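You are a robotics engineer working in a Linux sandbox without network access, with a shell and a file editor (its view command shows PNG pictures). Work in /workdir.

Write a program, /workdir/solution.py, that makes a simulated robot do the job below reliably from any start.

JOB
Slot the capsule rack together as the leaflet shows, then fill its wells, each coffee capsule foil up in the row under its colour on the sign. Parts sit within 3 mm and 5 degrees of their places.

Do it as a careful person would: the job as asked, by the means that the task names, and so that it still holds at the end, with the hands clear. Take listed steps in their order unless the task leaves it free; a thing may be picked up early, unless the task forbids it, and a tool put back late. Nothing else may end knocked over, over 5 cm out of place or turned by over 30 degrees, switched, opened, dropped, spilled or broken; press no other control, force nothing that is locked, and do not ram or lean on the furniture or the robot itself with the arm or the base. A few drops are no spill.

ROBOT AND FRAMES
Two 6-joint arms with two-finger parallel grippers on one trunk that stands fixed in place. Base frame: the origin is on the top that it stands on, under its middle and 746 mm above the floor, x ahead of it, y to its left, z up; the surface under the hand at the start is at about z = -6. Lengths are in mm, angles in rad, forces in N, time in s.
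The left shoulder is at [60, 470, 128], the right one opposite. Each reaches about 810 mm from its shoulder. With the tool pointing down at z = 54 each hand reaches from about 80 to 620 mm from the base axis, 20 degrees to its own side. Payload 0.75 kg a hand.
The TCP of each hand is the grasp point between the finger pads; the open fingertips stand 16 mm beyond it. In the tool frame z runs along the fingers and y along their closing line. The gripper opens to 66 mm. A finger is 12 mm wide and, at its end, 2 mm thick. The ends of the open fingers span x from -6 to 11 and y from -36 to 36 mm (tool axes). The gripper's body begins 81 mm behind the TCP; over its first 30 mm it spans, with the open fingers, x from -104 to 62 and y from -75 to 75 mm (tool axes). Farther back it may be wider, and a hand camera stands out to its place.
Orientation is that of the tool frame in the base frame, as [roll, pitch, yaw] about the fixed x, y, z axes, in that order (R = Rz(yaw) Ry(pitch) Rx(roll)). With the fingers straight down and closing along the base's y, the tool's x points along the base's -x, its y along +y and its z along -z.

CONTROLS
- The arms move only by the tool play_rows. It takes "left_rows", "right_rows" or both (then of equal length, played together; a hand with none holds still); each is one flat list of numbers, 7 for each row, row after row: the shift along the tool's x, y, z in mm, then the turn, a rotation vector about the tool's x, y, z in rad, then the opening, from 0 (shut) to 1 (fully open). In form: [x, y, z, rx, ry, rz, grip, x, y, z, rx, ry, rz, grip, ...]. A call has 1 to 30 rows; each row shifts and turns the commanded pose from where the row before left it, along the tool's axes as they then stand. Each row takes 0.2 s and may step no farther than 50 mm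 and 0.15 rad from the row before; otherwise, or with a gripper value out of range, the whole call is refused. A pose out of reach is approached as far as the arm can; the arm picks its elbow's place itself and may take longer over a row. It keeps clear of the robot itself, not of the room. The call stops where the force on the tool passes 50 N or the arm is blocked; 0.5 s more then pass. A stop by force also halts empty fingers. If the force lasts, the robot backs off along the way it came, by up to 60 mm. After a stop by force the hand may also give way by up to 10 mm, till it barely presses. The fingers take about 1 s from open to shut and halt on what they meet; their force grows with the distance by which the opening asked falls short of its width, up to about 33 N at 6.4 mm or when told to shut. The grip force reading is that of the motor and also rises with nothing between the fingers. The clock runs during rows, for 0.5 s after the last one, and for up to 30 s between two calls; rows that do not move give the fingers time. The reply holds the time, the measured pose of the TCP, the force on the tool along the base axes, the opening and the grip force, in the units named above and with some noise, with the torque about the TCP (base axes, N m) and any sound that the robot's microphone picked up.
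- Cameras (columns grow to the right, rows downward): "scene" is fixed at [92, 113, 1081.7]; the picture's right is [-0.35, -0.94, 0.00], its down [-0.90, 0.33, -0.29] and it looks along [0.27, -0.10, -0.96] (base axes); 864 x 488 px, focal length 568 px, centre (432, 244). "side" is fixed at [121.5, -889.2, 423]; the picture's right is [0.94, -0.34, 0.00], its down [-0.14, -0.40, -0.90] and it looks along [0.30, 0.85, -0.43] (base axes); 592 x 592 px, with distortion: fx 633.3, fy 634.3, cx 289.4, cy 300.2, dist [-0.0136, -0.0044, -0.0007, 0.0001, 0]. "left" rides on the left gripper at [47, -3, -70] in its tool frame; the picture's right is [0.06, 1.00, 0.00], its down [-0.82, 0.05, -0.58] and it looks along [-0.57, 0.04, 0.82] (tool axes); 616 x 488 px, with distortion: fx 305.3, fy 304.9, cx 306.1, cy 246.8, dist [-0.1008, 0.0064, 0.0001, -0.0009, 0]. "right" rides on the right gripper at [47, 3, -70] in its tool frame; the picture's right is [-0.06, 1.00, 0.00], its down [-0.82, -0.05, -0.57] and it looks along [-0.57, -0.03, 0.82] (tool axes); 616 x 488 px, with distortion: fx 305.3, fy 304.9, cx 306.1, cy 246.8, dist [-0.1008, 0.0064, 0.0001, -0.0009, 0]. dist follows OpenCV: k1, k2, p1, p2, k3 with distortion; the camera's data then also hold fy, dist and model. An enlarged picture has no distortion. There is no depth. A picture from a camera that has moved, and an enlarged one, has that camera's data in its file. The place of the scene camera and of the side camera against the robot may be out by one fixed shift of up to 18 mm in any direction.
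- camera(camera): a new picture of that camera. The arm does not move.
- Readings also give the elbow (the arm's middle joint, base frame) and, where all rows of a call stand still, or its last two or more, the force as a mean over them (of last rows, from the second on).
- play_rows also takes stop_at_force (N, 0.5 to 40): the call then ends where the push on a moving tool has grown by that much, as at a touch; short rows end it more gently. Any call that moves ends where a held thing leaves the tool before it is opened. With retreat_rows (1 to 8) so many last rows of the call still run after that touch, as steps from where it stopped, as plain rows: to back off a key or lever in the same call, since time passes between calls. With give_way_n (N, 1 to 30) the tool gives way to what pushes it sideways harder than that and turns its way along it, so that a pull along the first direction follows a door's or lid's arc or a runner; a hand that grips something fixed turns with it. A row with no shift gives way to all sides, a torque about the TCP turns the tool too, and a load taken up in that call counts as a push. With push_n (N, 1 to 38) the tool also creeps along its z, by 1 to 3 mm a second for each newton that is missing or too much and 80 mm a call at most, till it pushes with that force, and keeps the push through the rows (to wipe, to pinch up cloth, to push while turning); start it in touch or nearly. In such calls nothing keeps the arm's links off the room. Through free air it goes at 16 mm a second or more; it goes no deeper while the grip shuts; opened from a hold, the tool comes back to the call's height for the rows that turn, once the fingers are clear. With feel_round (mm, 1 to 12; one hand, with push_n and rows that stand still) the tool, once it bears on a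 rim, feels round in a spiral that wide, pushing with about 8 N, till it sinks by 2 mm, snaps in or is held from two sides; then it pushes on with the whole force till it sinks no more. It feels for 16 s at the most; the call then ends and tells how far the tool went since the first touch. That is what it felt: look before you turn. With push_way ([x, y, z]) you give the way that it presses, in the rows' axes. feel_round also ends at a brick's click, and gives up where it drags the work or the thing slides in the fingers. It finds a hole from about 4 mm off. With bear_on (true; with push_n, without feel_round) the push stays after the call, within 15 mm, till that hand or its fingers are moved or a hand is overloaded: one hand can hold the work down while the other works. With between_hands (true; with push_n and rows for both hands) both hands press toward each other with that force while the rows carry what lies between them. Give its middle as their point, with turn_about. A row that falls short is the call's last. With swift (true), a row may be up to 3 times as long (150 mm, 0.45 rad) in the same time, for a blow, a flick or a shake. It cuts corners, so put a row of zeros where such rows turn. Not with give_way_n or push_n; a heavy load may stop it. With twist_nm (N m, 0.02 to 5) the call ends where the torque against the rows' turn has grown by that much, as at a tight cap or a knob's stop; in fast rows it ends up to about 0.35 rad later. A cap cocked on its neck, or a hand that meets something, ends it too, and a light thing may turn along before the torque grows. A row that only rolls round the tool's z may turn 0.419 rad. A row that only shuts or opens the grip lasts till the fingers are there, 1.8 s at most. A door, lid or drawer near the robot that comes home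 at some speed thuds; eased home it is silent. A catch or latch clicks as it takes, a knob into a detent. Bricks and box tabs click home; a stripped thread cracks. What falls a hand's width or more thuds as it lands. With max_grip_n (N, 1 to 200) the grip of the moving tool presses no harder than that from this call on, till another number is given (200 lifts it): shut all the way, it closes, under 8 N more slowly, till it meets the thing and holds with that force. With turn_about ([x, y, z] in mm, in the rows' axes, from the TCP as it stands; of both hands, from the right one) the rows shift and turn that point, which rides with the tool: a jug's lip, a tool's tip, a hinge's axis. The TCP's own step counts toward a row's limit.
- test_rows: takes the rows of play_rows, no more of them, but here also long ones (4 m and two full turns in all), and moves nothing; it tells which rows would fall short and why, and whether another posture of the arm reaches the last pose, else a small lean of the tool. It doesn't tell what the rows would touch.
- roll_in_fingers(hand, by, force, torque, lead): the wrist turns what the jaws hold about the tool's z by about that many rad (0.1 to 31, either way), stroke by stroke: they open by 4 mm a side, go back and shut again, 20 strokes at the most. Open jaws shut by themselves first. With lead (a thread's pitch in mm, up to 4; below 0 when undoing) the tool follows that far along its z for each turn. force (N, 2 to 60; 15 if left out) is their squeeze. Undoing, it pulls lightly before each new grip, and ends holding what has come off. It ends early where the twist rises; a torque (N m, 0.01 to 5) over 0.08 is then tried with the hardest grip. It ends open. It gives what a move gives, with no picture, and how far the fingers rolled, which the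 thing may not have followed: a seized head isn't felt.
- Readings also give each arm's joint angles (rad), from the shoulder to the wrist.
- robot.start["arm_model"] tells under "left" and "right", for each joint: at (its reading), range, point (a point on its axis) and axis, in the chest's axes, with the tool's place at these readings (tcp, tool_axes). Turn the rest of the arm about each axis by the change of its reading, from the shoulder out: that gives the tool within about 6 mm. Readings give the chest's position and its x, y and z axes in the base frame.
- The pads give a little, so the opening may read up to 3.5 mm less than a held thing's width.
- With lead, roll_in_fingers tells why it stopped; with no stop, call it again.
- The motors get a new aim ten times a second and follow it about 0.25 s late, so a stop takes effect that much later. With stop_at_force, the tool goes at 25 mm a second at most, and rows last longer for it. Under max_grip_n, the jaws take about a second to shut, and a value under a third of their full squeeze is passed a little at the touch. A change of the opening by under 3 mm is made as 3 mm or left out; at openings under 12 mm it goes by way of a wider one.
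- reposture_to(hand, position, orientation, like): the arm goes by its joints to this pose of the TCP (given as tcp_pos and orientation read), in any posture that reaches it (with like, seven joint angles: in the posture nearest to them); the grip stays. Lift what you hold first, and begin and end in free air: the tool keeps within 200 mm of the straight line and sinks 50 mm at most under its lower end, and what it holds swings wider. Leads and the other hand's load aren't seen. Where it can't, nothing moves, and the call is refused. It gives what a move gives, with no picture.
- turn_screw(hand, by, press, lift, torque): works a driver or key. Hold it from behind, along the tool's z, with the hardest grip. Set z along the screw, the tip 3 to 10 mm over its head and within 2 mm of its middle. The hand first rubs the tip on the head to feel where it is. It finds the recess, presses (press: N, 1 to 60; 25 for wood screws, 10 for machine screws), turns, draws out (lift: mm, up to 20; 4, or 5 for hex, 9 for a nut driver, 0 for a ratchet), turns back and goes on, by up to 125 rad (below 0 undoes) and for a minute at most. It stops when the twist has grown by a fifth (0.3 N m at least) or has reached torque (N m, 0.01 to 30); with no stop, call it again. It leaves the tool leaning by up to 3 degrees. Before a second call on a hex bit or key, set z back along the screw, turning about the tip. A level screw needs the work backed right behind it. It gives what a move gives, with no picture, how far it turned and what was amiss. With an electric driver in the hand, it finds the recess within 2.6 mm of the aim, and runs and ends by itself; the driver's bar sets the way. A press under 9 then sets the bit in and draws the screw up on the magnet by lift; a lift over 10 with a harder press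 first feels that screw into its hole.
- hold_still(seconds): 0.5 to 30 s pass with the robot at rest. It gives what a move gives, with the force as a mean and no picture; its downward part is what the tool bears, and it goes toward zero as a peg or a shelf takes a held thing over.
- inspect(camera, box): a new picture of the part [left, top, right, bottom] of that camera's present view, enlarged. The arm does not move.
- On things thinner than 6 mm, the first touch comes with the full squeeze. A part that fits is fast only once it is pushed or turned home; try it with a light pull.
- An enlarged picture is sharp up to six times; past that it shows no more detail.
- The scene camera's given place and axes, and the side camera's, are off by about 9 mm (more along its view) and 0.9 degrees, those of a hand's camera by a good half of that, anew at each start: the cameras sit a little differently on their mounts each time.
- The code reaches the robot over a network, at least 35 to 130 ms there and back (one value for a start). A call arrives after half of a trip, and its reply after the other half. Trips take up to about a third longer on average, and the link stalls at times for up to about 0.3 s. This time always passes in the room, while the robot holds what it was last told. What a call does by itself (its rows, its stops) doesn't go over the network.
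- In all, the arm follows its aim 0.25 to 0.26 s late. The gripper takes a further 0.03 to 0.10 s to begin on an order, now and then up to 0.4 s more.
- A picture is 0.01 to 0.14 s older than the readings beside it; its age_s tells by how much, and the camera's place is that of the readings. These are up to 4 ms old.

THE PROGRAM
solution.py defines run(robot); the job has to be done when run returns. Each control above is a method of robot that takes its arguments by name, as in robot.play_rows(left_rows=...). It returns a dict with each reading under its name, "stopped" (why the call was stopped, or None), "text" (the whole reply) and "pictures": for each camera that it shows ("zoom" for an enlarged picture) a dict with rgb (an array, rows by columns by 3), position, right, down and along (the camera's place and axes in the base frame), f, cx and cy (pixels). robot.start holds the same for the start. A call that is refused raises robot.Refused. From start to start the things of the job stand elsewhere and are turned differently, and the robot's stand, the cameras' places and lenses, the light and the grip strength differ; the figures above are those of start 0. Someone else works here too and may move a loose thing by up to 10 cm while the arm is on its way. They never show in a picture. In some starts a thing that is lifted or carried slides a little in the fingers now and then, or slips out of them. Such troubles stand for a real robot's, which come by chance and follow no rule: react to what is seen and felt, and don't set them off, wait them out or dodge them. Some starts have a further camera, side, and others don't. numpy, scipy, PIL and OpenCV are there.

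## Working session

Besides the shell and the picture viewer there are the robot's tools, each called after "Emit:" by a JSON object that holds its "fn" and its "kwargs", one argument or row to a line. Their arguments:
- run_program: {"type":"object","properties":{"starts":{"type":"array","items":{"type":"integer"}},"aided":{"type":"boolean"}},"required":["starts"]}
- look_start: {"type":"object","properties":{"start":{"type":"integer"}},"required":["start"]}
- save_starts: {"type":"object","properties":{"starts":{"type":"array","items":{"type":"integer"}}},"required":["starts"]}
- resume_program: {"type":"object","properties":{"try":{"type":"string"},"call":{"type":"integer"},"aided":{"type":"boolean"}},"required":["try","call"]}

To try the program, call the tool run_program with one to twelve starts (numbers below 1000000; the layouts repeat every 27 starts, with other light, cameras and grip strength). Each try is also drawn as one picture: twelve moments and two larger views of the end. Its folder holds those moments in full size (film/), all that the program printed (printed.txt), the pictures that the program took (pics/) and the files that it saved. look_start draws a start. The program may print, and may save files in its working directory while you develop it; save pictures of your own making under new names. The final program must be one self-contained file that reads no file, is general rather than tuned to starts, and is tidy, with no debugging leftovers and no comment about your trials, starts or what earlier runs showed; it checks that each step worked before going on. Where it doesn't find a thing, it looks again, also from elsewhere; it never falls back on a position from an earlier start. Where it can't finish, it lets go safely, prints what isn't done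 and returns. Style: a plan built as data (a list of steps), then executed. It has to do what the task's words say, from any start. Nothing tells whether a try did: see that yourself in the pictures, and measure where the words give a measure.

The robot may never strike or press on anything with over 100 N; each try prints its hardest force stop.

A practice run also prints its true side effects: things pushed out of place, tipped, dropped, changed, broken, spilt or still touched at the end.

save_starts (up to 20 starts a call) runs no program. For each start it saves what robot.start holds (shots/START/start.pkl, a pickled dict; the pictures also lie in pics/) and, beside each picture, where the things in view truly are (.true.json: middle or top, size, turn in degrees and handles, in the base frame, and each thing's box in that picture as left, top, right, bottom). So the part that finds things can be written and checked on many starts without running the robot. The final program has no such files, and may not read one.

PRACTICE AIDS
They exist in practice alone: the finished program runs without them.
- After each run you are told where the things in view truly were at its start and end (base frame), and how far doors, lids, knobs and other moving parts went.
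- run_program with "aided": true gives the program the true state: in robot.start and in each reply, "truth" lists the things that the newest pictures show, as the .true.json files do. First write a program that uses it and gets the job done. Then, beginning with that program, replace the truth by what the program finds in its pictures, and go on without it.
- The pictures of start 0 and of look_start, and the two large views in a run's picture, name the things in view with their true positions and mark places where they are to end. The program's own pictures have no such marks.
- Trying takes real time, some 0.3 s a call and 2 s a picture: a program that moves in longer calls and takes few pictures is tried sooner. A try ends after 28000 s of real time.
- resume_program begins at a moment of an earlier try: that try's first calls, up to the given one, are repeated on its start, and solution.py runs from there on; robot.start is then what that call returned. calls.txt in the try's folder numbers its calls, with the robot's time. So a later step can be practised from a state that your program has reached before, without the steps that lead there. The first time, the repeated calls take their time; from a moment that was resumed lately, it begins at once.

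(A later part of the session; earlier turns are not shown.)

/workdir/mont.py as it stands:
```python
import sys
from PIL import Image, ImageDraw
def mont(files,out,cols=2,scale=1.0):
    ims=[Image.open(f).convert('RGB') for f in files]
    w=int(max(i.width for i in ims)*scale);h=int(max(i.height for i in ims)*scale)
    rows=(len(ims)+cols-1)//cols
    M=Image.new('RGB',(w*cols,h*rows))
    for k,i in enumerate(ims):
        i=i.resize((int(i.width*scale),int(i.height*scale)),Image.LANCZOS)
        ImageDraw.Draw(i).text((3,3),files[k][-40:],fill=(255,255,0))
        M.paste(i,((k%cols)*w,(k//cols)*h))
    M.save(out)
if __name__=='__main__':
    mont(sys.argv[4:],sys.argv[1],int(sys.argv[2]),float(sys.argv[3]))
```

View /workdir/v/a.png

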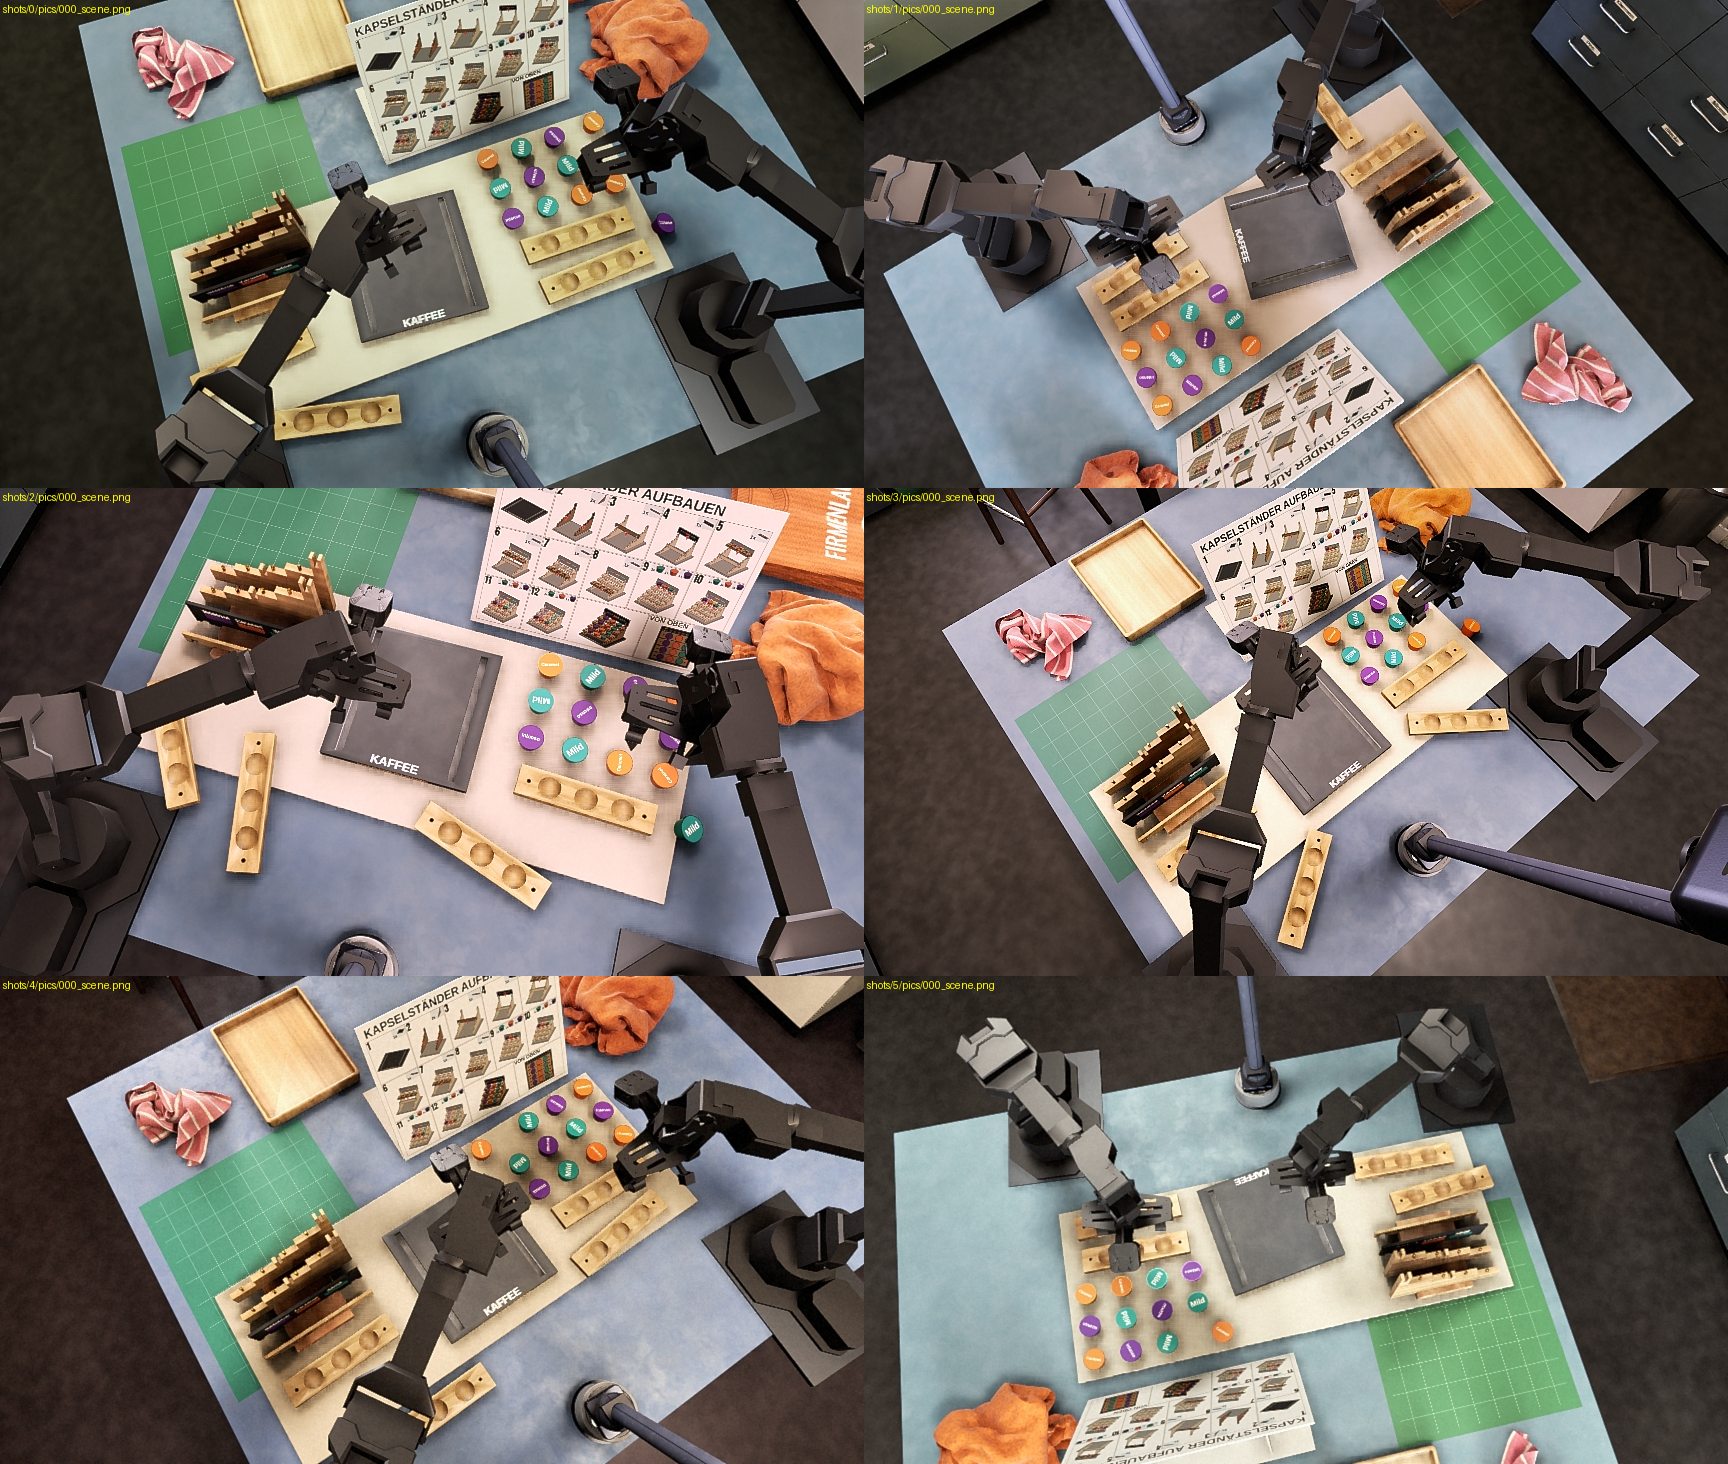

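View /workdir/v/b.png

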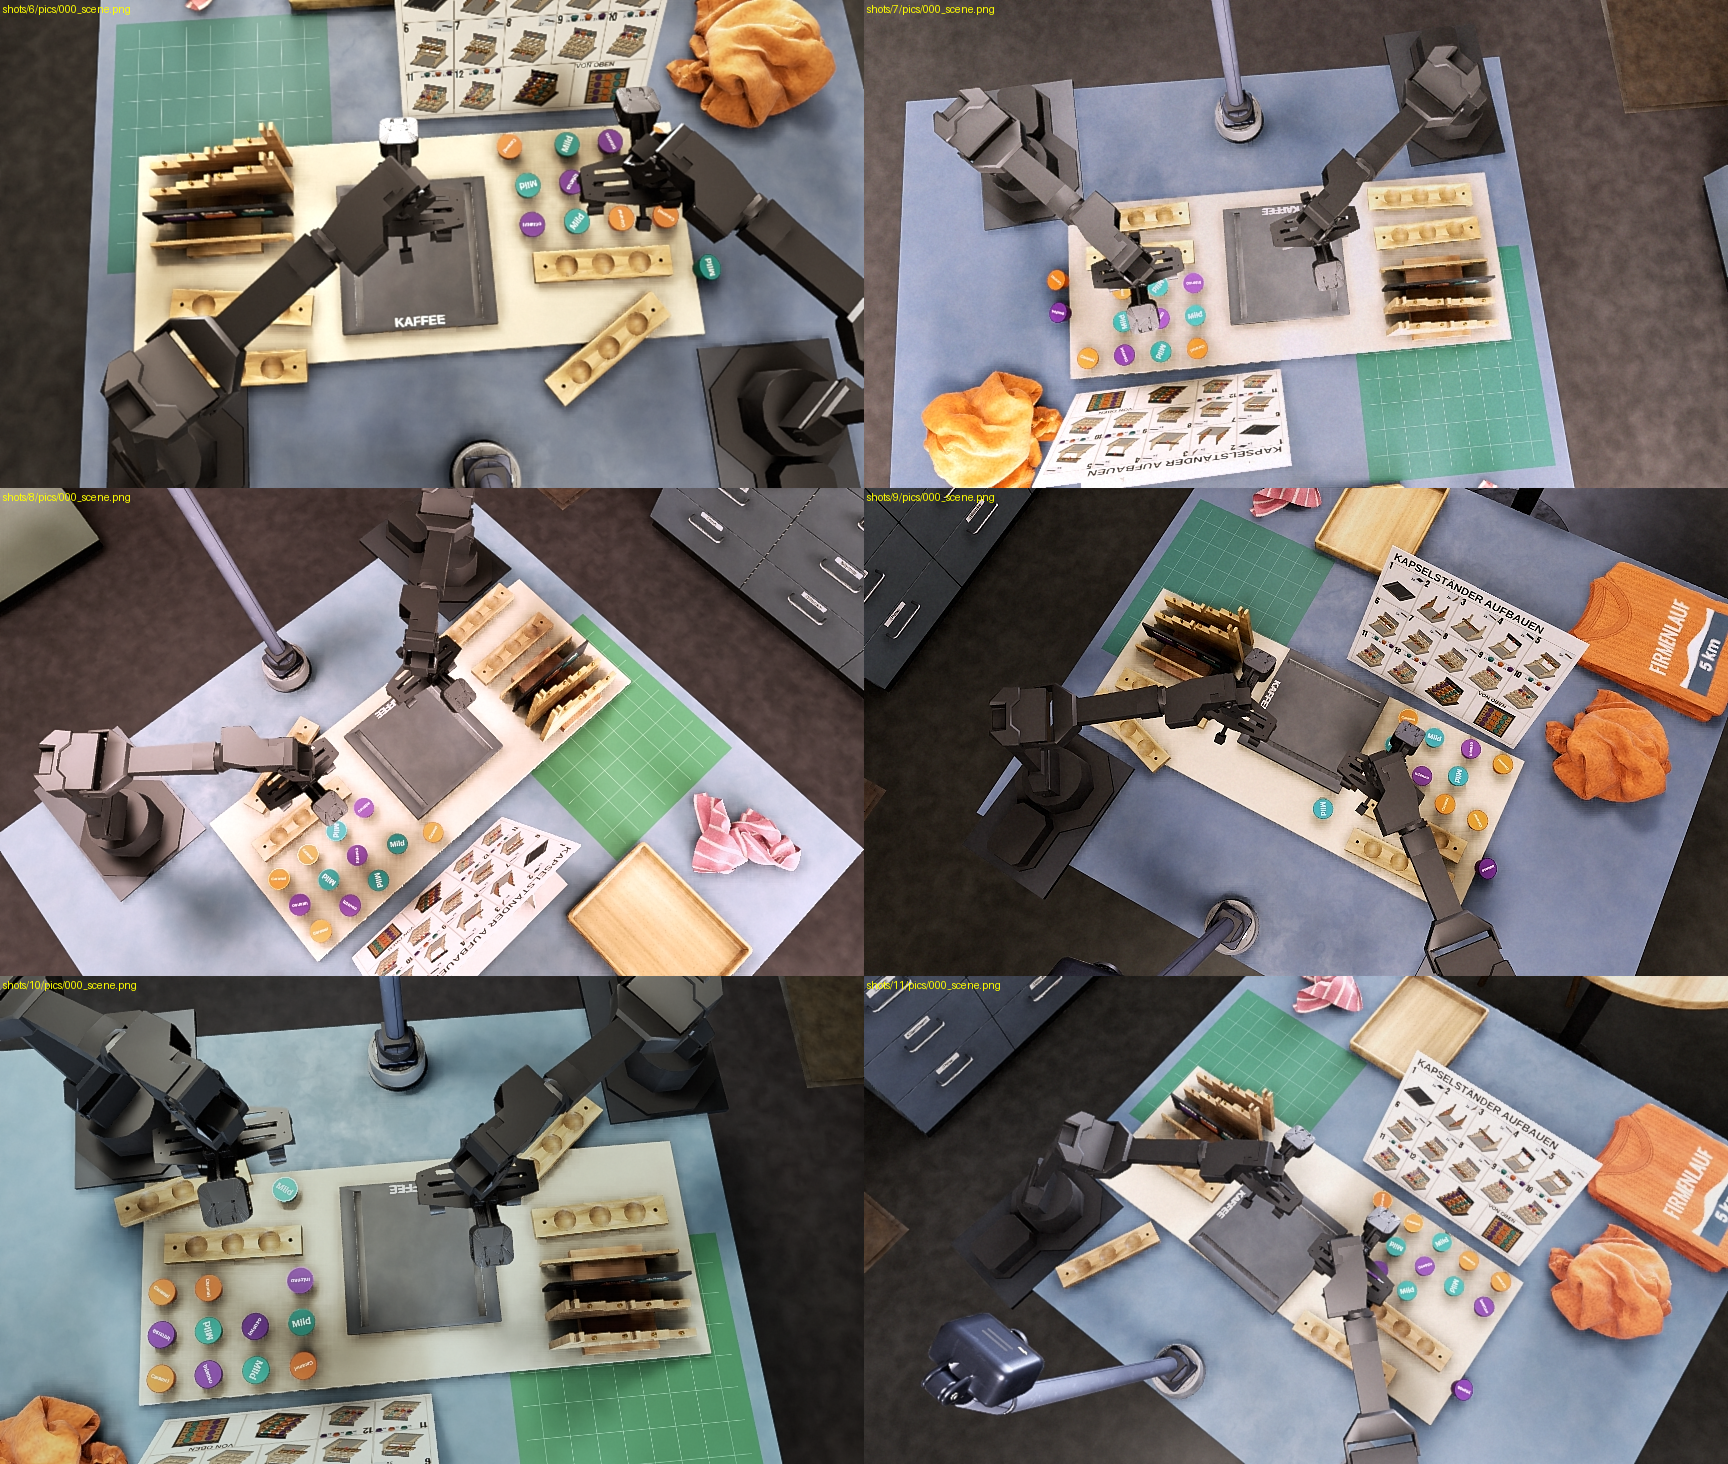

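View /workdir/v/c.png

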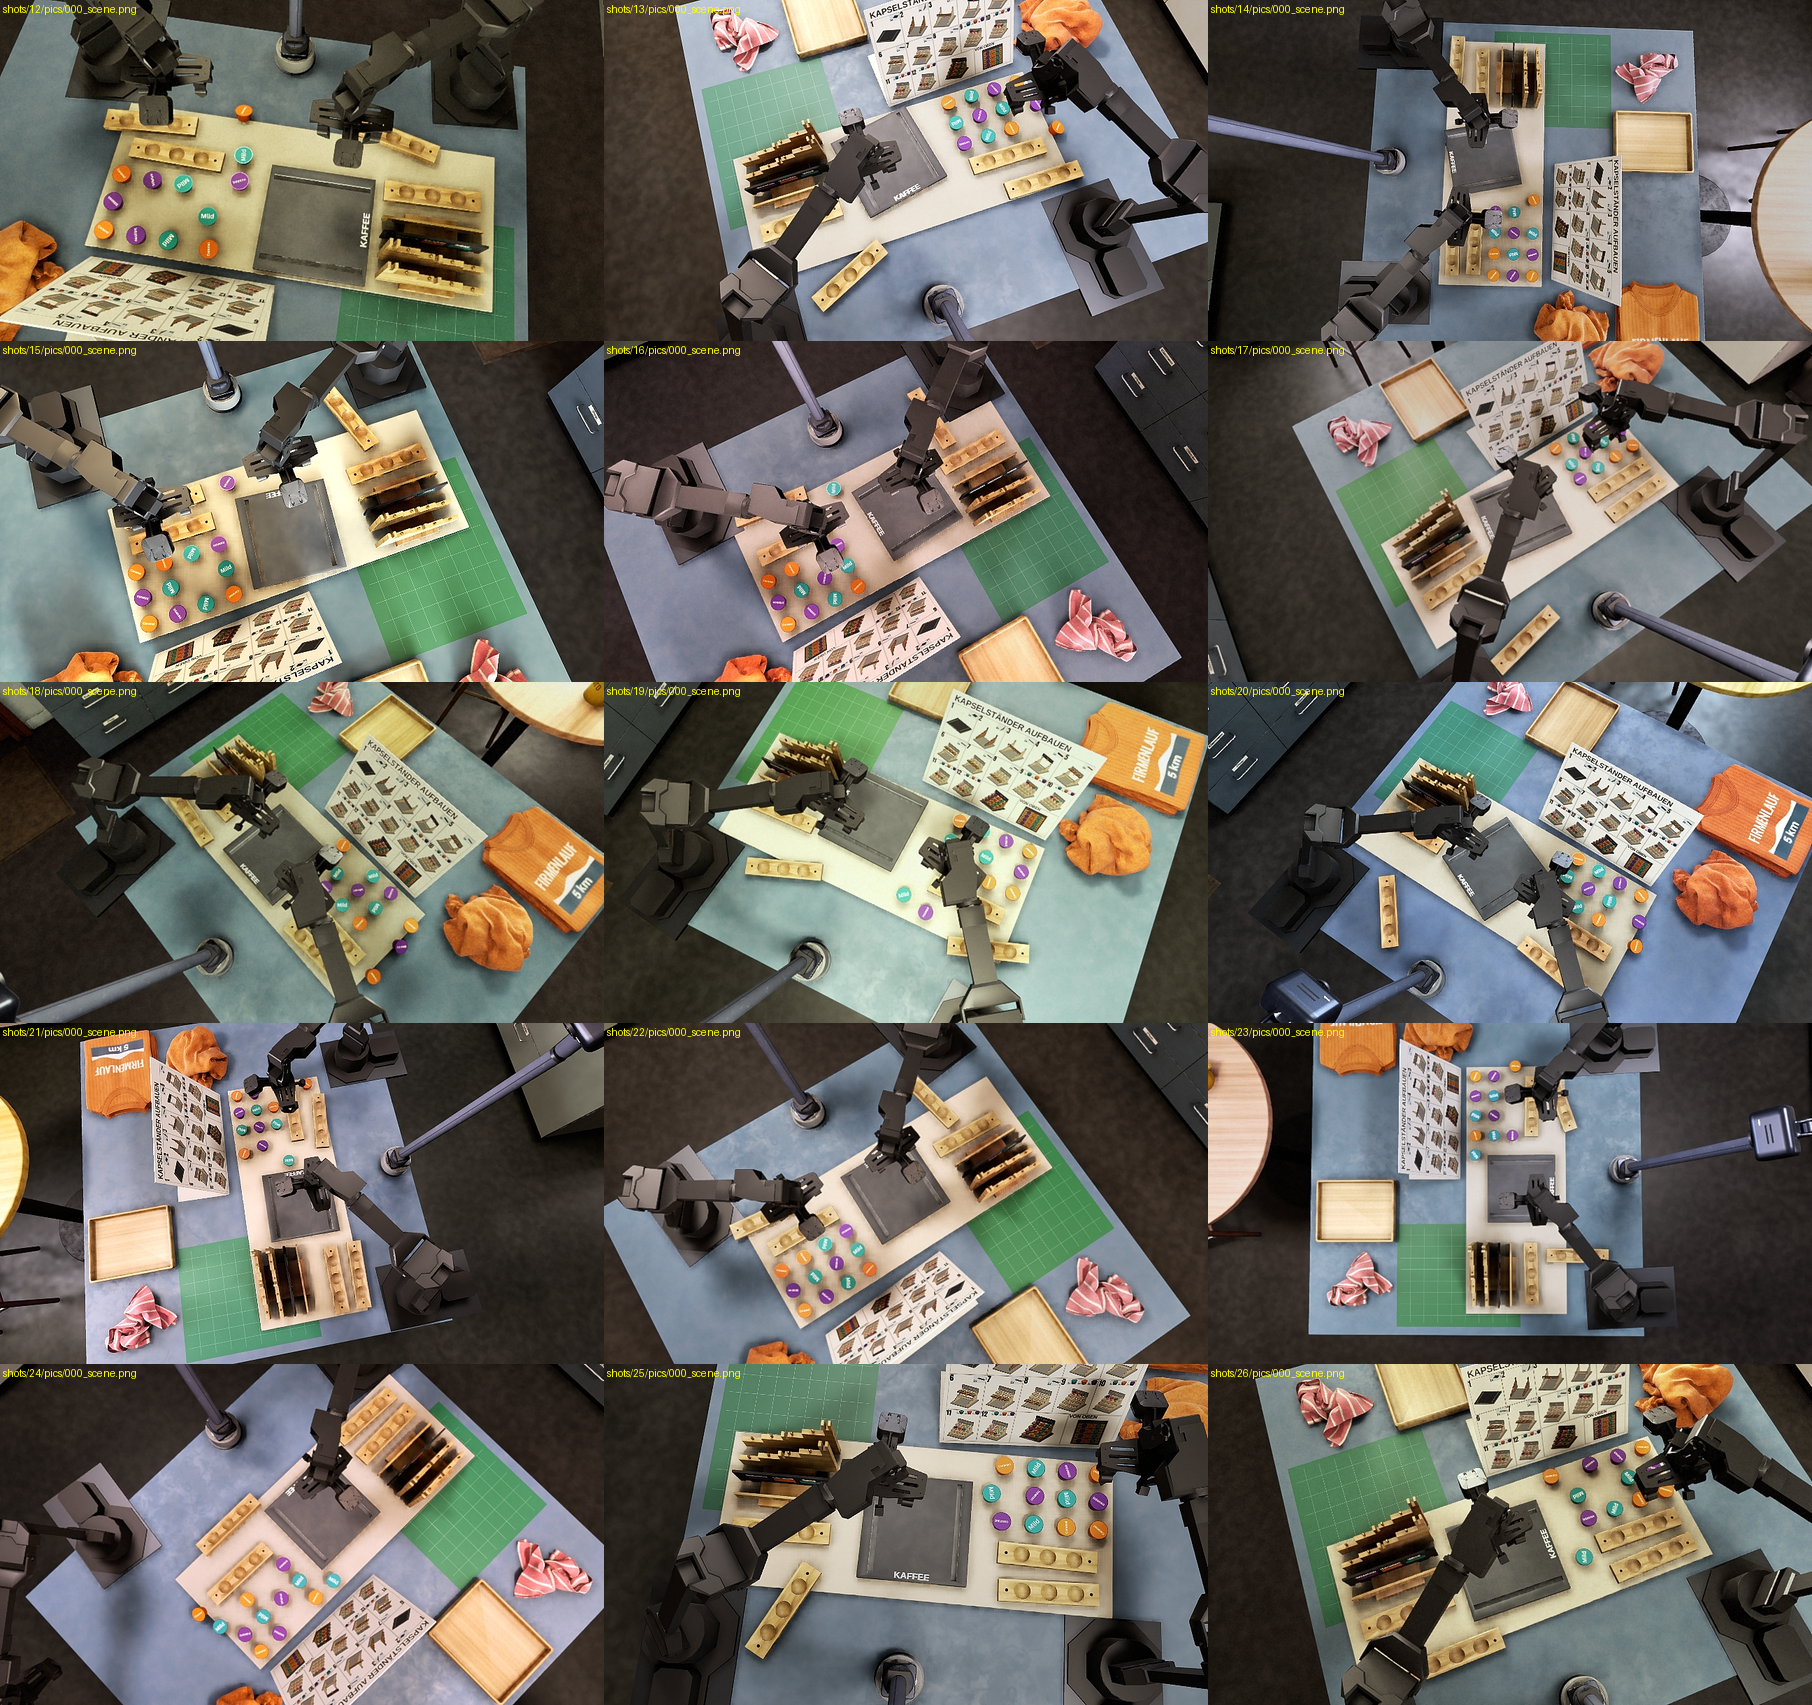

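```bash
cd /workdir; cat > tr.py <<'E'
import json,glob
def truth(s):
    T={}
    for f in sorted(glob.glob(f'shots/{s}/pics/*.true.json')):
        for t in json.load(open(f))['things']:
            T[(t['name'],tuple(t['centre']))]=t
    return list(T.values())
if __name__=='__main__':
  import pickle
  for s in range(30):
    T=truth(s); d=pickle.load(open(f'shots/{s}/start.pkl','rb'))
    f=lambda n:' '.join('(%d,%d,%d|%d%s)'%(*t['centre'],t['yaw'],'/t%d'%t['tilt'] if t['tilt'] else '') for t in T if t['name']==n)
    print(s,list(d['pictures']).__len__(),'F',f('slate foot'),'S',f('stepped side'),'R',f('cross rail'),'G',f('flavour sign'))
    print('    SH',f('capsule shelf'),'C',sum(t['name']=='coffee capsule' for t in T),[(t['centre'],t['tilt']) for t in T if t['name']=='coffee capsule' and t['tilt']], {t['name'] for t in T}-{'slate foot','stepped side','cross rail','flavour sign','capsule shelf','coffee capsule'})
  print({(t['name'],tuple(t['size'])) for s in range(40) for t in truth(s)})
  print({k for s in range(40) for t in truth(s) for k in t})
E
python3 tr.py
```

```text
0 4 F (368,34,9|-95) S (523,315,90|-91) (477,315,90|-91) R (391,316,25|-91) G (433,316,41|-91)
    SH (144,251,7|-103/t5) (291,366,10|96) (305,-298,10|-92) C 8 [([265.0, -465.0, 11.0], 19)] set()
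1 4 F (377,61,11|-17) S (547,356,92|-90) (501,356,92|-90) R (415,356,27|-90) G (457,356,43|-90)
    SH (341,356,12|-89) (172,316,10|178/t3) (336,-259,12|-91) C 8 [] set()
2 4 F (431,45,7|-90) S (570,344,88|-91) (524,345,88|-91) R (438,346,23|-91) G (480,345,39|-91)
    SH (259,410,8|32) (200,248,6|13/t3) (348,-267,8|-92) C 8 [] set()
3 4 F (332,24,7|-90) S (503,333,88|-90) (457,333,88|-90) R (371,334,23|-90) G (413,333,39|-90)
    SH (297,334,8|-89) (92,235,4|-55/t3) (291,-281,8|-91) C 8 [([312.0, -451.0, 8.0], 17)] set()
4 4 F (369,62,10|-86) S (519,383,91|-86) (473,380,91|-86) R (388,374,26|-86) G (430,377,42|-86)
    SH (314,369,11|-85) (149,259,3|95) (350,-245,11|-87) C 8 [] set()
5 4 F (337,-15,11|-77) S (524,325,92|-85) (478,321,92|-85) R (393,314,27|-85) G (435,317,43|-85)
    SH (316,368,12|99) (237,297,12|-87) (362,-305,12|-86) C 8 [] set()
6 4 F (357,81,8|-90) S (530,390,89|-90) (484,390,89|-90) R (398,390,24|-90) G (440,390,40|-90)
    SH (290,365,9|83) (193,378,9|89/t16) (316,-224,9|-91) C 8 [] set()
7 4 F (340,50,10|-94) S (532,348,91|-94) (486,351,91|-94) R (400,357,26|-94) G (442,354,42|-94)
    SH (327,362,11|-93) (243,363,11|-96) (278,-251,11|-95) C 8 [([375.0, -426.0, 11.0], 18), ([306.0, -425.0, 11.0], 16)] set()
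8 4 F (348,102,11|-92) S (532,404,92|-92) (486,406,92|-92) R (400,410,27|-92) G (442,408,43|-92)
    SH (326,413,12|-91) (211,404,12|-89) (296,-201,12|-93) C 8 [] set()
9 4 F (465,84,6|-177) S (540,409,87|-87) (494,407,87|-87) R (408,401,22|-87) G (450,404,38|-87)
    SH (335,397,7|-85) (233,422,7|-105) (367,-217,7|-88) C 8 [([368.0, -383.0, 8.0], 21)] set()
10 4 F (358,-8,8|-93) S (543,294,89|-93) (497,296,89|-93) R (411,300,24|-93) G (453,298,40|-93)
    SH (337,304,9|-91) (199,247,9|130/t5) (305,-311,9|-94) C 8 [] set()
11 4 F (338,69,13|-178) S (523,356,94|-84) (477,351,94|-84) R (391,342,29|-84) G (433,347,45|-84)
    SH (318,334,14|-82) (68,297,6|-18) (380,-278,14|-85) C 8 [] set()
12 4 F (453,84,13|175) S (573,334,94|-95) (527,338,94|-95) R (442,345,29|-95) G (483,342,45|-95)
    SH (368,351,14|-93) (224,259,13|69/t8) (311,-261,14|-96) C 8 [([188.0, -114.0, 15.0], 21)] set()
13 4 F (424,11,14|-80) S (541,290,95|-91) (495,291,95|-91) R (409,292,30|-91) G (451,291,46|-91)
    SH (335,293,15|-89) (152,208,11|-67/t4) (322,-322,15|-92) C 8 [([354.0, -490.0, 15.0], 19)] set()
14 4 F (340,24,14|-78) S (535,329,95|-90) (489,329,95|-90) R (403,330,30|-90) G (445,329,46|-90)
    SH (329,330,15|-89) (229,379,15|89) (320,-285,15|-91) C 8 [] set()
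15 4 F (455,55,8|-95) S (563,374,89|-90) (517,374,89|-90) R (431,373,24|-90) G (473,373,40|-90)
    SH (357,372,9|-88) (188,321,7|-164/t3) (356,-243,9|-91) C 8 [] set()
16 4 F (342,106,6|3) S (497,367,87|-91) (451,367,87|-91) R (365,369,22|-91) G (407,368,38|-91)
    SH (291,370,7|-89) (129,316,6|-179/t3) (276,-245,7|-92) C 8 [] set()
17 4 F (395,41,9|169) S (535,310,90|-92) (489,312,90|-92) R (403,316,25|-92) G (445,314,41|-92)
    SH (329,319,10|-91) (80,248,2|97) (300,-296,10|-93) C 8 [] set()
18 4 F (361,83,10|-97) S (567,371,91|-97) (521,376,91|-97) R (436,386,26|-97) G (478,381,42|-97)
    SH (363,395,11|-95) (260,386,11|-103) (285,-215,11|-98) C 8 [([378.0, -389.0, 13.0], 28), ([260.0, -378.0, 12.0], 22)] set()
19 4 F (446,77,10|-176) S (517,349,91|-84) (472,344,91|-84) R (386,335,26|-84) G (428,339,42|-84)
    SH (312,327,11|-82) (174,215,9|116/t6) (374,-285,11|-85) C 8 [] set()
20 4 F (398,30,10|-112) S (549,332,91|-88) (503,331,91|-88) R (417,328,26|-88) G (459,329,42|-88)
    SH (343,325,11|-87) (95,222,3|42) (359,-290,11|-89) C 8 [([428.0, -454.0, 11.0], 19)] set()
21 4 F (383,83,12|-2) S (561,340,93|-91) (515,341,93|-91) R (429,343,28|-91) G (471,342,44|-91)
    SH (313,372,13|89) (233,371,13|-94) (339,-271,13|-92) C 8 [] set()
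22 4 F (377,55,9|-97) S (584,342,90|-97) (539,348,90|-97) R (453,358,25|-97) G (495,353,41|-97)
    SH (382,345,10|81) (218,330,9|-177/t3) (301,-243,10|-98) C 8 [] set()
23 4 F (383,49,12|-93) S (569,350,93|-93) (523,352,93|-93) R (437,356,28|-93) G (479,354,44|-93)
    SH (363,360,13|-91) (192,305,11|176/t3) (328,-254,13|-94) C 8 [] set()
24 4 F (384,85,7|-83) S (517,413,88|-83) (471,408,88|-83) R (386,398,23|-83) G (428,403,39|-83)
    SH (312,389,8|-82) (231,374,8|-85) (380,-222,8|-84) C 8 [([403.0, -387.0, 9.0], 20)] set()
25 4 F (336,-11,10|-91) S (510,297,91|-91) (464,298,91|-91) R (378,299,26|-91) G (420,298,42|-91)
    SH (304,299,11|-89) (127,270,8|-28/t3) (292,-316,11|-92) C 8 [] set()
26 4 F (376,44,12|-2) S (537,314,93|-90) (491,315,93|-90) R (405,315,28|-90) G (447,315,44|-90)
    SH (331,315,13|-89) (197,237,11|-90/t16) (323,-300,13|-91) C 8 [] set()
27 4 F (368,34,9|-95) S (523,315,90|-91) (477,315,90|-91) R (391,316,25|-91) G (433,316,41|-91)
    SH (144,251,7|-103/t5) (291,366,10|96) (305,-298,10|-92) C 8 [([265.0, -464.0, 11.0], 20)] set()
28 4 F (377,61,11|-18) S (548,356,92|-90) (502,356,92|-90) R (416,356,27|-90) G (458,356,43|-90)
    SH (342,356,12|-89) (172,316,10|178/t3) (336,-259,12|-91) C 8 [] set()
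29 4 F (431,45,7|-90) S (570,344,88|-91) (524,345,88|-91) R (438,346,23|-91) G (480,346,39|-91)
    SH (259,410,8|32) (199,248,6|13/t3) (348,-267,8|-92) C 8 [] set()
{('flavour sign', (226.0, 6.0, 62.0)), ('coffee capsule', (43.0, 43.0, 24.0)), ('cross rail', (226.0, 6.0, 30.0)), ('capsule shelf', (226.0, 50.0, 16.0)), ('slate foot', (250.0, 250.0, 14.0)), ('stepped side', (228.0, 12.0, 160.0))}
{'name', 'yaw', 'centre', 'tilt', 'foot_top_z', 'box', 'size'}
```

```bash
cd /workdir; cat > solution.py <<'E'
def run(robot):
    for cam,box in [('scene',[470,0,640,110]),('scene',[620,0,790,110]),('scene',[470,70,640,180]),('scene',[580,80,750,190]),('scene',[170,50,350,170]),('scene',[500,260,680,360]),('scene',[400,150,520,320])]:
        r=robot.inspect(camera=cam,box=box)
        print(r['text']); print({k:(v if k!='rgb' else v.shape) for k,v in r['pictures']['zoom'].items()})
E
```

```text
(no output)
```

Emit:
{"fn": "run_program", "kwargs": {
  "starts": [2]
}}

```text
start 2: the program ran to its end; ended at 1 s after 7 calls; force stops 0; side effects: none; picture: runs/003_start2/film.png
truly, at the start (base frame, mm): slate foot middle [431.0, 45.0, 7.0], turned -90.0 degrees; stepped side middle [570.0, 344.0, 88.0], turned -91.0 degrees; stepped side middle [524.0, 345.0, 88.0], turned -91.0 degrees; cross rail middle [438.0, 346.0, 23.0], turned -91.0 degrees; flavour sign middle [480.0, 345.0, 39.0], turned -91.0 degrees; capsule shelf middle [259.0, 410.0, 8.0], turned 32.0 degrees; coffee capsule middle [422.0, -159.0, 12.0], turned -91.0 degrees; coffee capsule middle [419.0, -307.0, 12.0], turned 3.0 degrees; coffee capsule middle [420.0, -233.0, 12.0], turned -44.0 degrees; capsule shelf middle [200.0, 248.0, 6.0], turned 13.0 degrees;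 coffee capsule middle [488.0, -234.0, 12.0], turned 144.0 degrees; coffee capsule middle [558.0, -161.0, 12.0], turned -75.0 degrees; coffee capsule middle [490.0, -160.0, 12.0], turned 97.0 degrees; capsule shelf middle [348.0, -267.0, 8.0], turned -92.0 degrees; coffee capsule middle [486.0, -382.0, 12.0], turned -122.0 degrees; coffee capsule middle [418.0, -381.0, 12.0], turned 50.0 degrees
truly, at the end (base frame, mm): slate foot middle [431.0, 45.0, 7.0], turned -90.0 degrees; stepped side middle [570.0, 344.0, 88.0], turned -91.0 degrees; stepped side middle [524.0, 345.0, 88.0], turned -91.0 degrees; cross rail middle [438.0, 346.0, 23.0], turned -91.0 degrees; flavour sign middle [480.0, 345.0, 39.0], turned -91.0 degrees; capsule shelf middle [259.0, 410.0, 8.0], turned 32.0 degrees; coffee capsule middle [422.0, -159.0, 12.0], turned -91.0 degrees; coffee capsule middle [419.0, -307.0, 12.0], turned 3.0 degrees; coffee capsule middle [420.0, -233.0, 12.0], turned -44.0 degrees; capsule shelf middle [200.0, 248.0, 6.0], turned 13.0 degrees; coffee capsule middle [488.0, -234.0, 12.0], turned 144.0 degrees; coffee capsule middle [558.0, -161.0, 12.0], turned -75.0 degrees; coffee capsule middle [490.0, -160.0, 12.0], turned 97.0 degrees; capsule shelf middle [348.0, -267.0, 8.0], turned -92.0 degrees; coffee capsule middle [486.0, -382.0, 12.0], turned -122.0 degrees; coffee capsule middle [418.0, -381.0, 12.0], turned 50.0 degrees
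4.44 times; it has an f, cx and cy of its own
{'position': array([  52.7,  -99.8, 1052.3]), 'right': array([ 0.2632, -0.9647,  0.    ]), 'down': array([-0.9061, -0.2472, -0.3432]), 'along': array([ 0.3311,  0.0903, -0.9393]), 'f': 2974.1, 'cx': -113.7, 'cy': 1082.5, 'age_s': 0.076, 'rgb': (488, 864, 3)}
4.44 times; it has an f, cx and cy of its own
{'position': array([  52.7,  -99.8, 1052.3]), 'right': array([ 0.2632, -0.9647,  0.    ]), 'down': array([-0.9061, -0.2472, -0.3432]), 'along': array([ 0.3311,  0.0903, -0.9393]), 'f': 2974.1, 'cx': -779.1, 'cy': 1082.5, 'age_s': 0.072, 'rgb': (488, 864, 3)}
4.44 times; it has an f, cx and cy of its own
{'position': array([  52.7,  -99.8, 1052.3]), 'right': array([ 0.2632, -0.9647,  0.    ]), 'down': array([-0.9061, -0.2472, -0.3432]), 'along': array([ 0.3311,  0.0903, -0.9393]), 'f': 2974.1, 'cx': -113.7, 'cy': 771.9, 'age_s': 0.058, 'rgb': (488, 864, 3)}
4.44 times; it has an f, cx and cy of its own
{'position': array([  52.7,  -99.8, 1052.3]), 'right': array([ 0.2632, -0.9647,  0.    ]), 'down': array([-0.9061, -0.2472, -0.3432]), 'along': array([ 0.3311,  0.0903, -0.9393]), 'f': 2974.1, 'cx': -601.7, 'cy': 727.6, 'age_s': 0.101, 'rgb': (488, 864, 3)}
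4.07 times; it has an f, cx and cy of its own
{'position': array([  52.7,  -99.8, 1052.3]), 'right': array([ 0.2632, -0.9647,  0.    ]), 'down': array([-0.9061, -0.2472, -0.3432]), 'along': array([ 0.3311,  0.0903, -0.9393]), 'f': 2726.2, 'cx': 1131.5, 'cy': 788.9, 'age_s': 0.087, 'rgb': (488, 864, 3)}
4.80 times; it has an f, cx and cy of its own
{'position': array([  52.7,  -99.8, 1052.3]), 'right': array([ 0.2632, -0.9647,  0.    ]), 'down': array([-0.9061, -0.2472, -0.3432]), 'along': array([ 0.3311,  0.0903, -0.9393]), 'f': 3217.8, 'cx': -326.4, 'cy': -72.8, 'age_s': 0.064, 'rgb': (488, 864, 3)}
2.87 times; it has an f, cx and cy of its own
{'position': array([  52.7,  -99.8, 1052.3]), 'right': array([ 0.2632, -0.9647,  0.    ]), 'down': array([-0.9061, -0.2472, -0.3432]), 'along': array([ 0.3311,  0.0903, -0.9393]), 'f': 1924.4, 'cx': 351.6, 'cy': 269.8, 'age_s': 0.117, 'rgb': (488, 864, 3)}
```

```bash
cd /workdir; ls -R runs/003_start2 | head -50; cat runs/003_start2/calls.txt; python3 mont.py v/a.png 2 1 $(ls runs/003_start2/pics/*zoom.png | head -6)
```

```text
runs/003_start2:
calls.txt
film
film.png
pics
printed.txt
solution.py

runs/003_start2/film:
00_0s.png
01_0s.png
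02_0s.png
03_0s.png
04_0s.png
05_0s.png
06_1s.png
07_1s.png
08_1s.png
09_1s.png
10_1s.png
11_1s.png

runs/003_start2/pics:
000_left.json
000_left.png
000_right.json
000_right.png
000_scene.json
000_scene.png
000_side.json
000_side.png
001_zoom.json
001_zoom.png
002_zoom.json
002_zoom.png
003_zoom.json
003_zoom.png
004_zoom.json
004_zoom.png
005_zoom.json
005_zoom.png
006_zoom.json
006_zoom.png
007_zoom.json
007_zoom.png
1 0.1 s inspect
2 0.2 s inspect
3 0.3 s inspect
4 0.5 s inspect
5 0.6 s inspect
6 0.7 s inspect
7 0.8 s inspect
```

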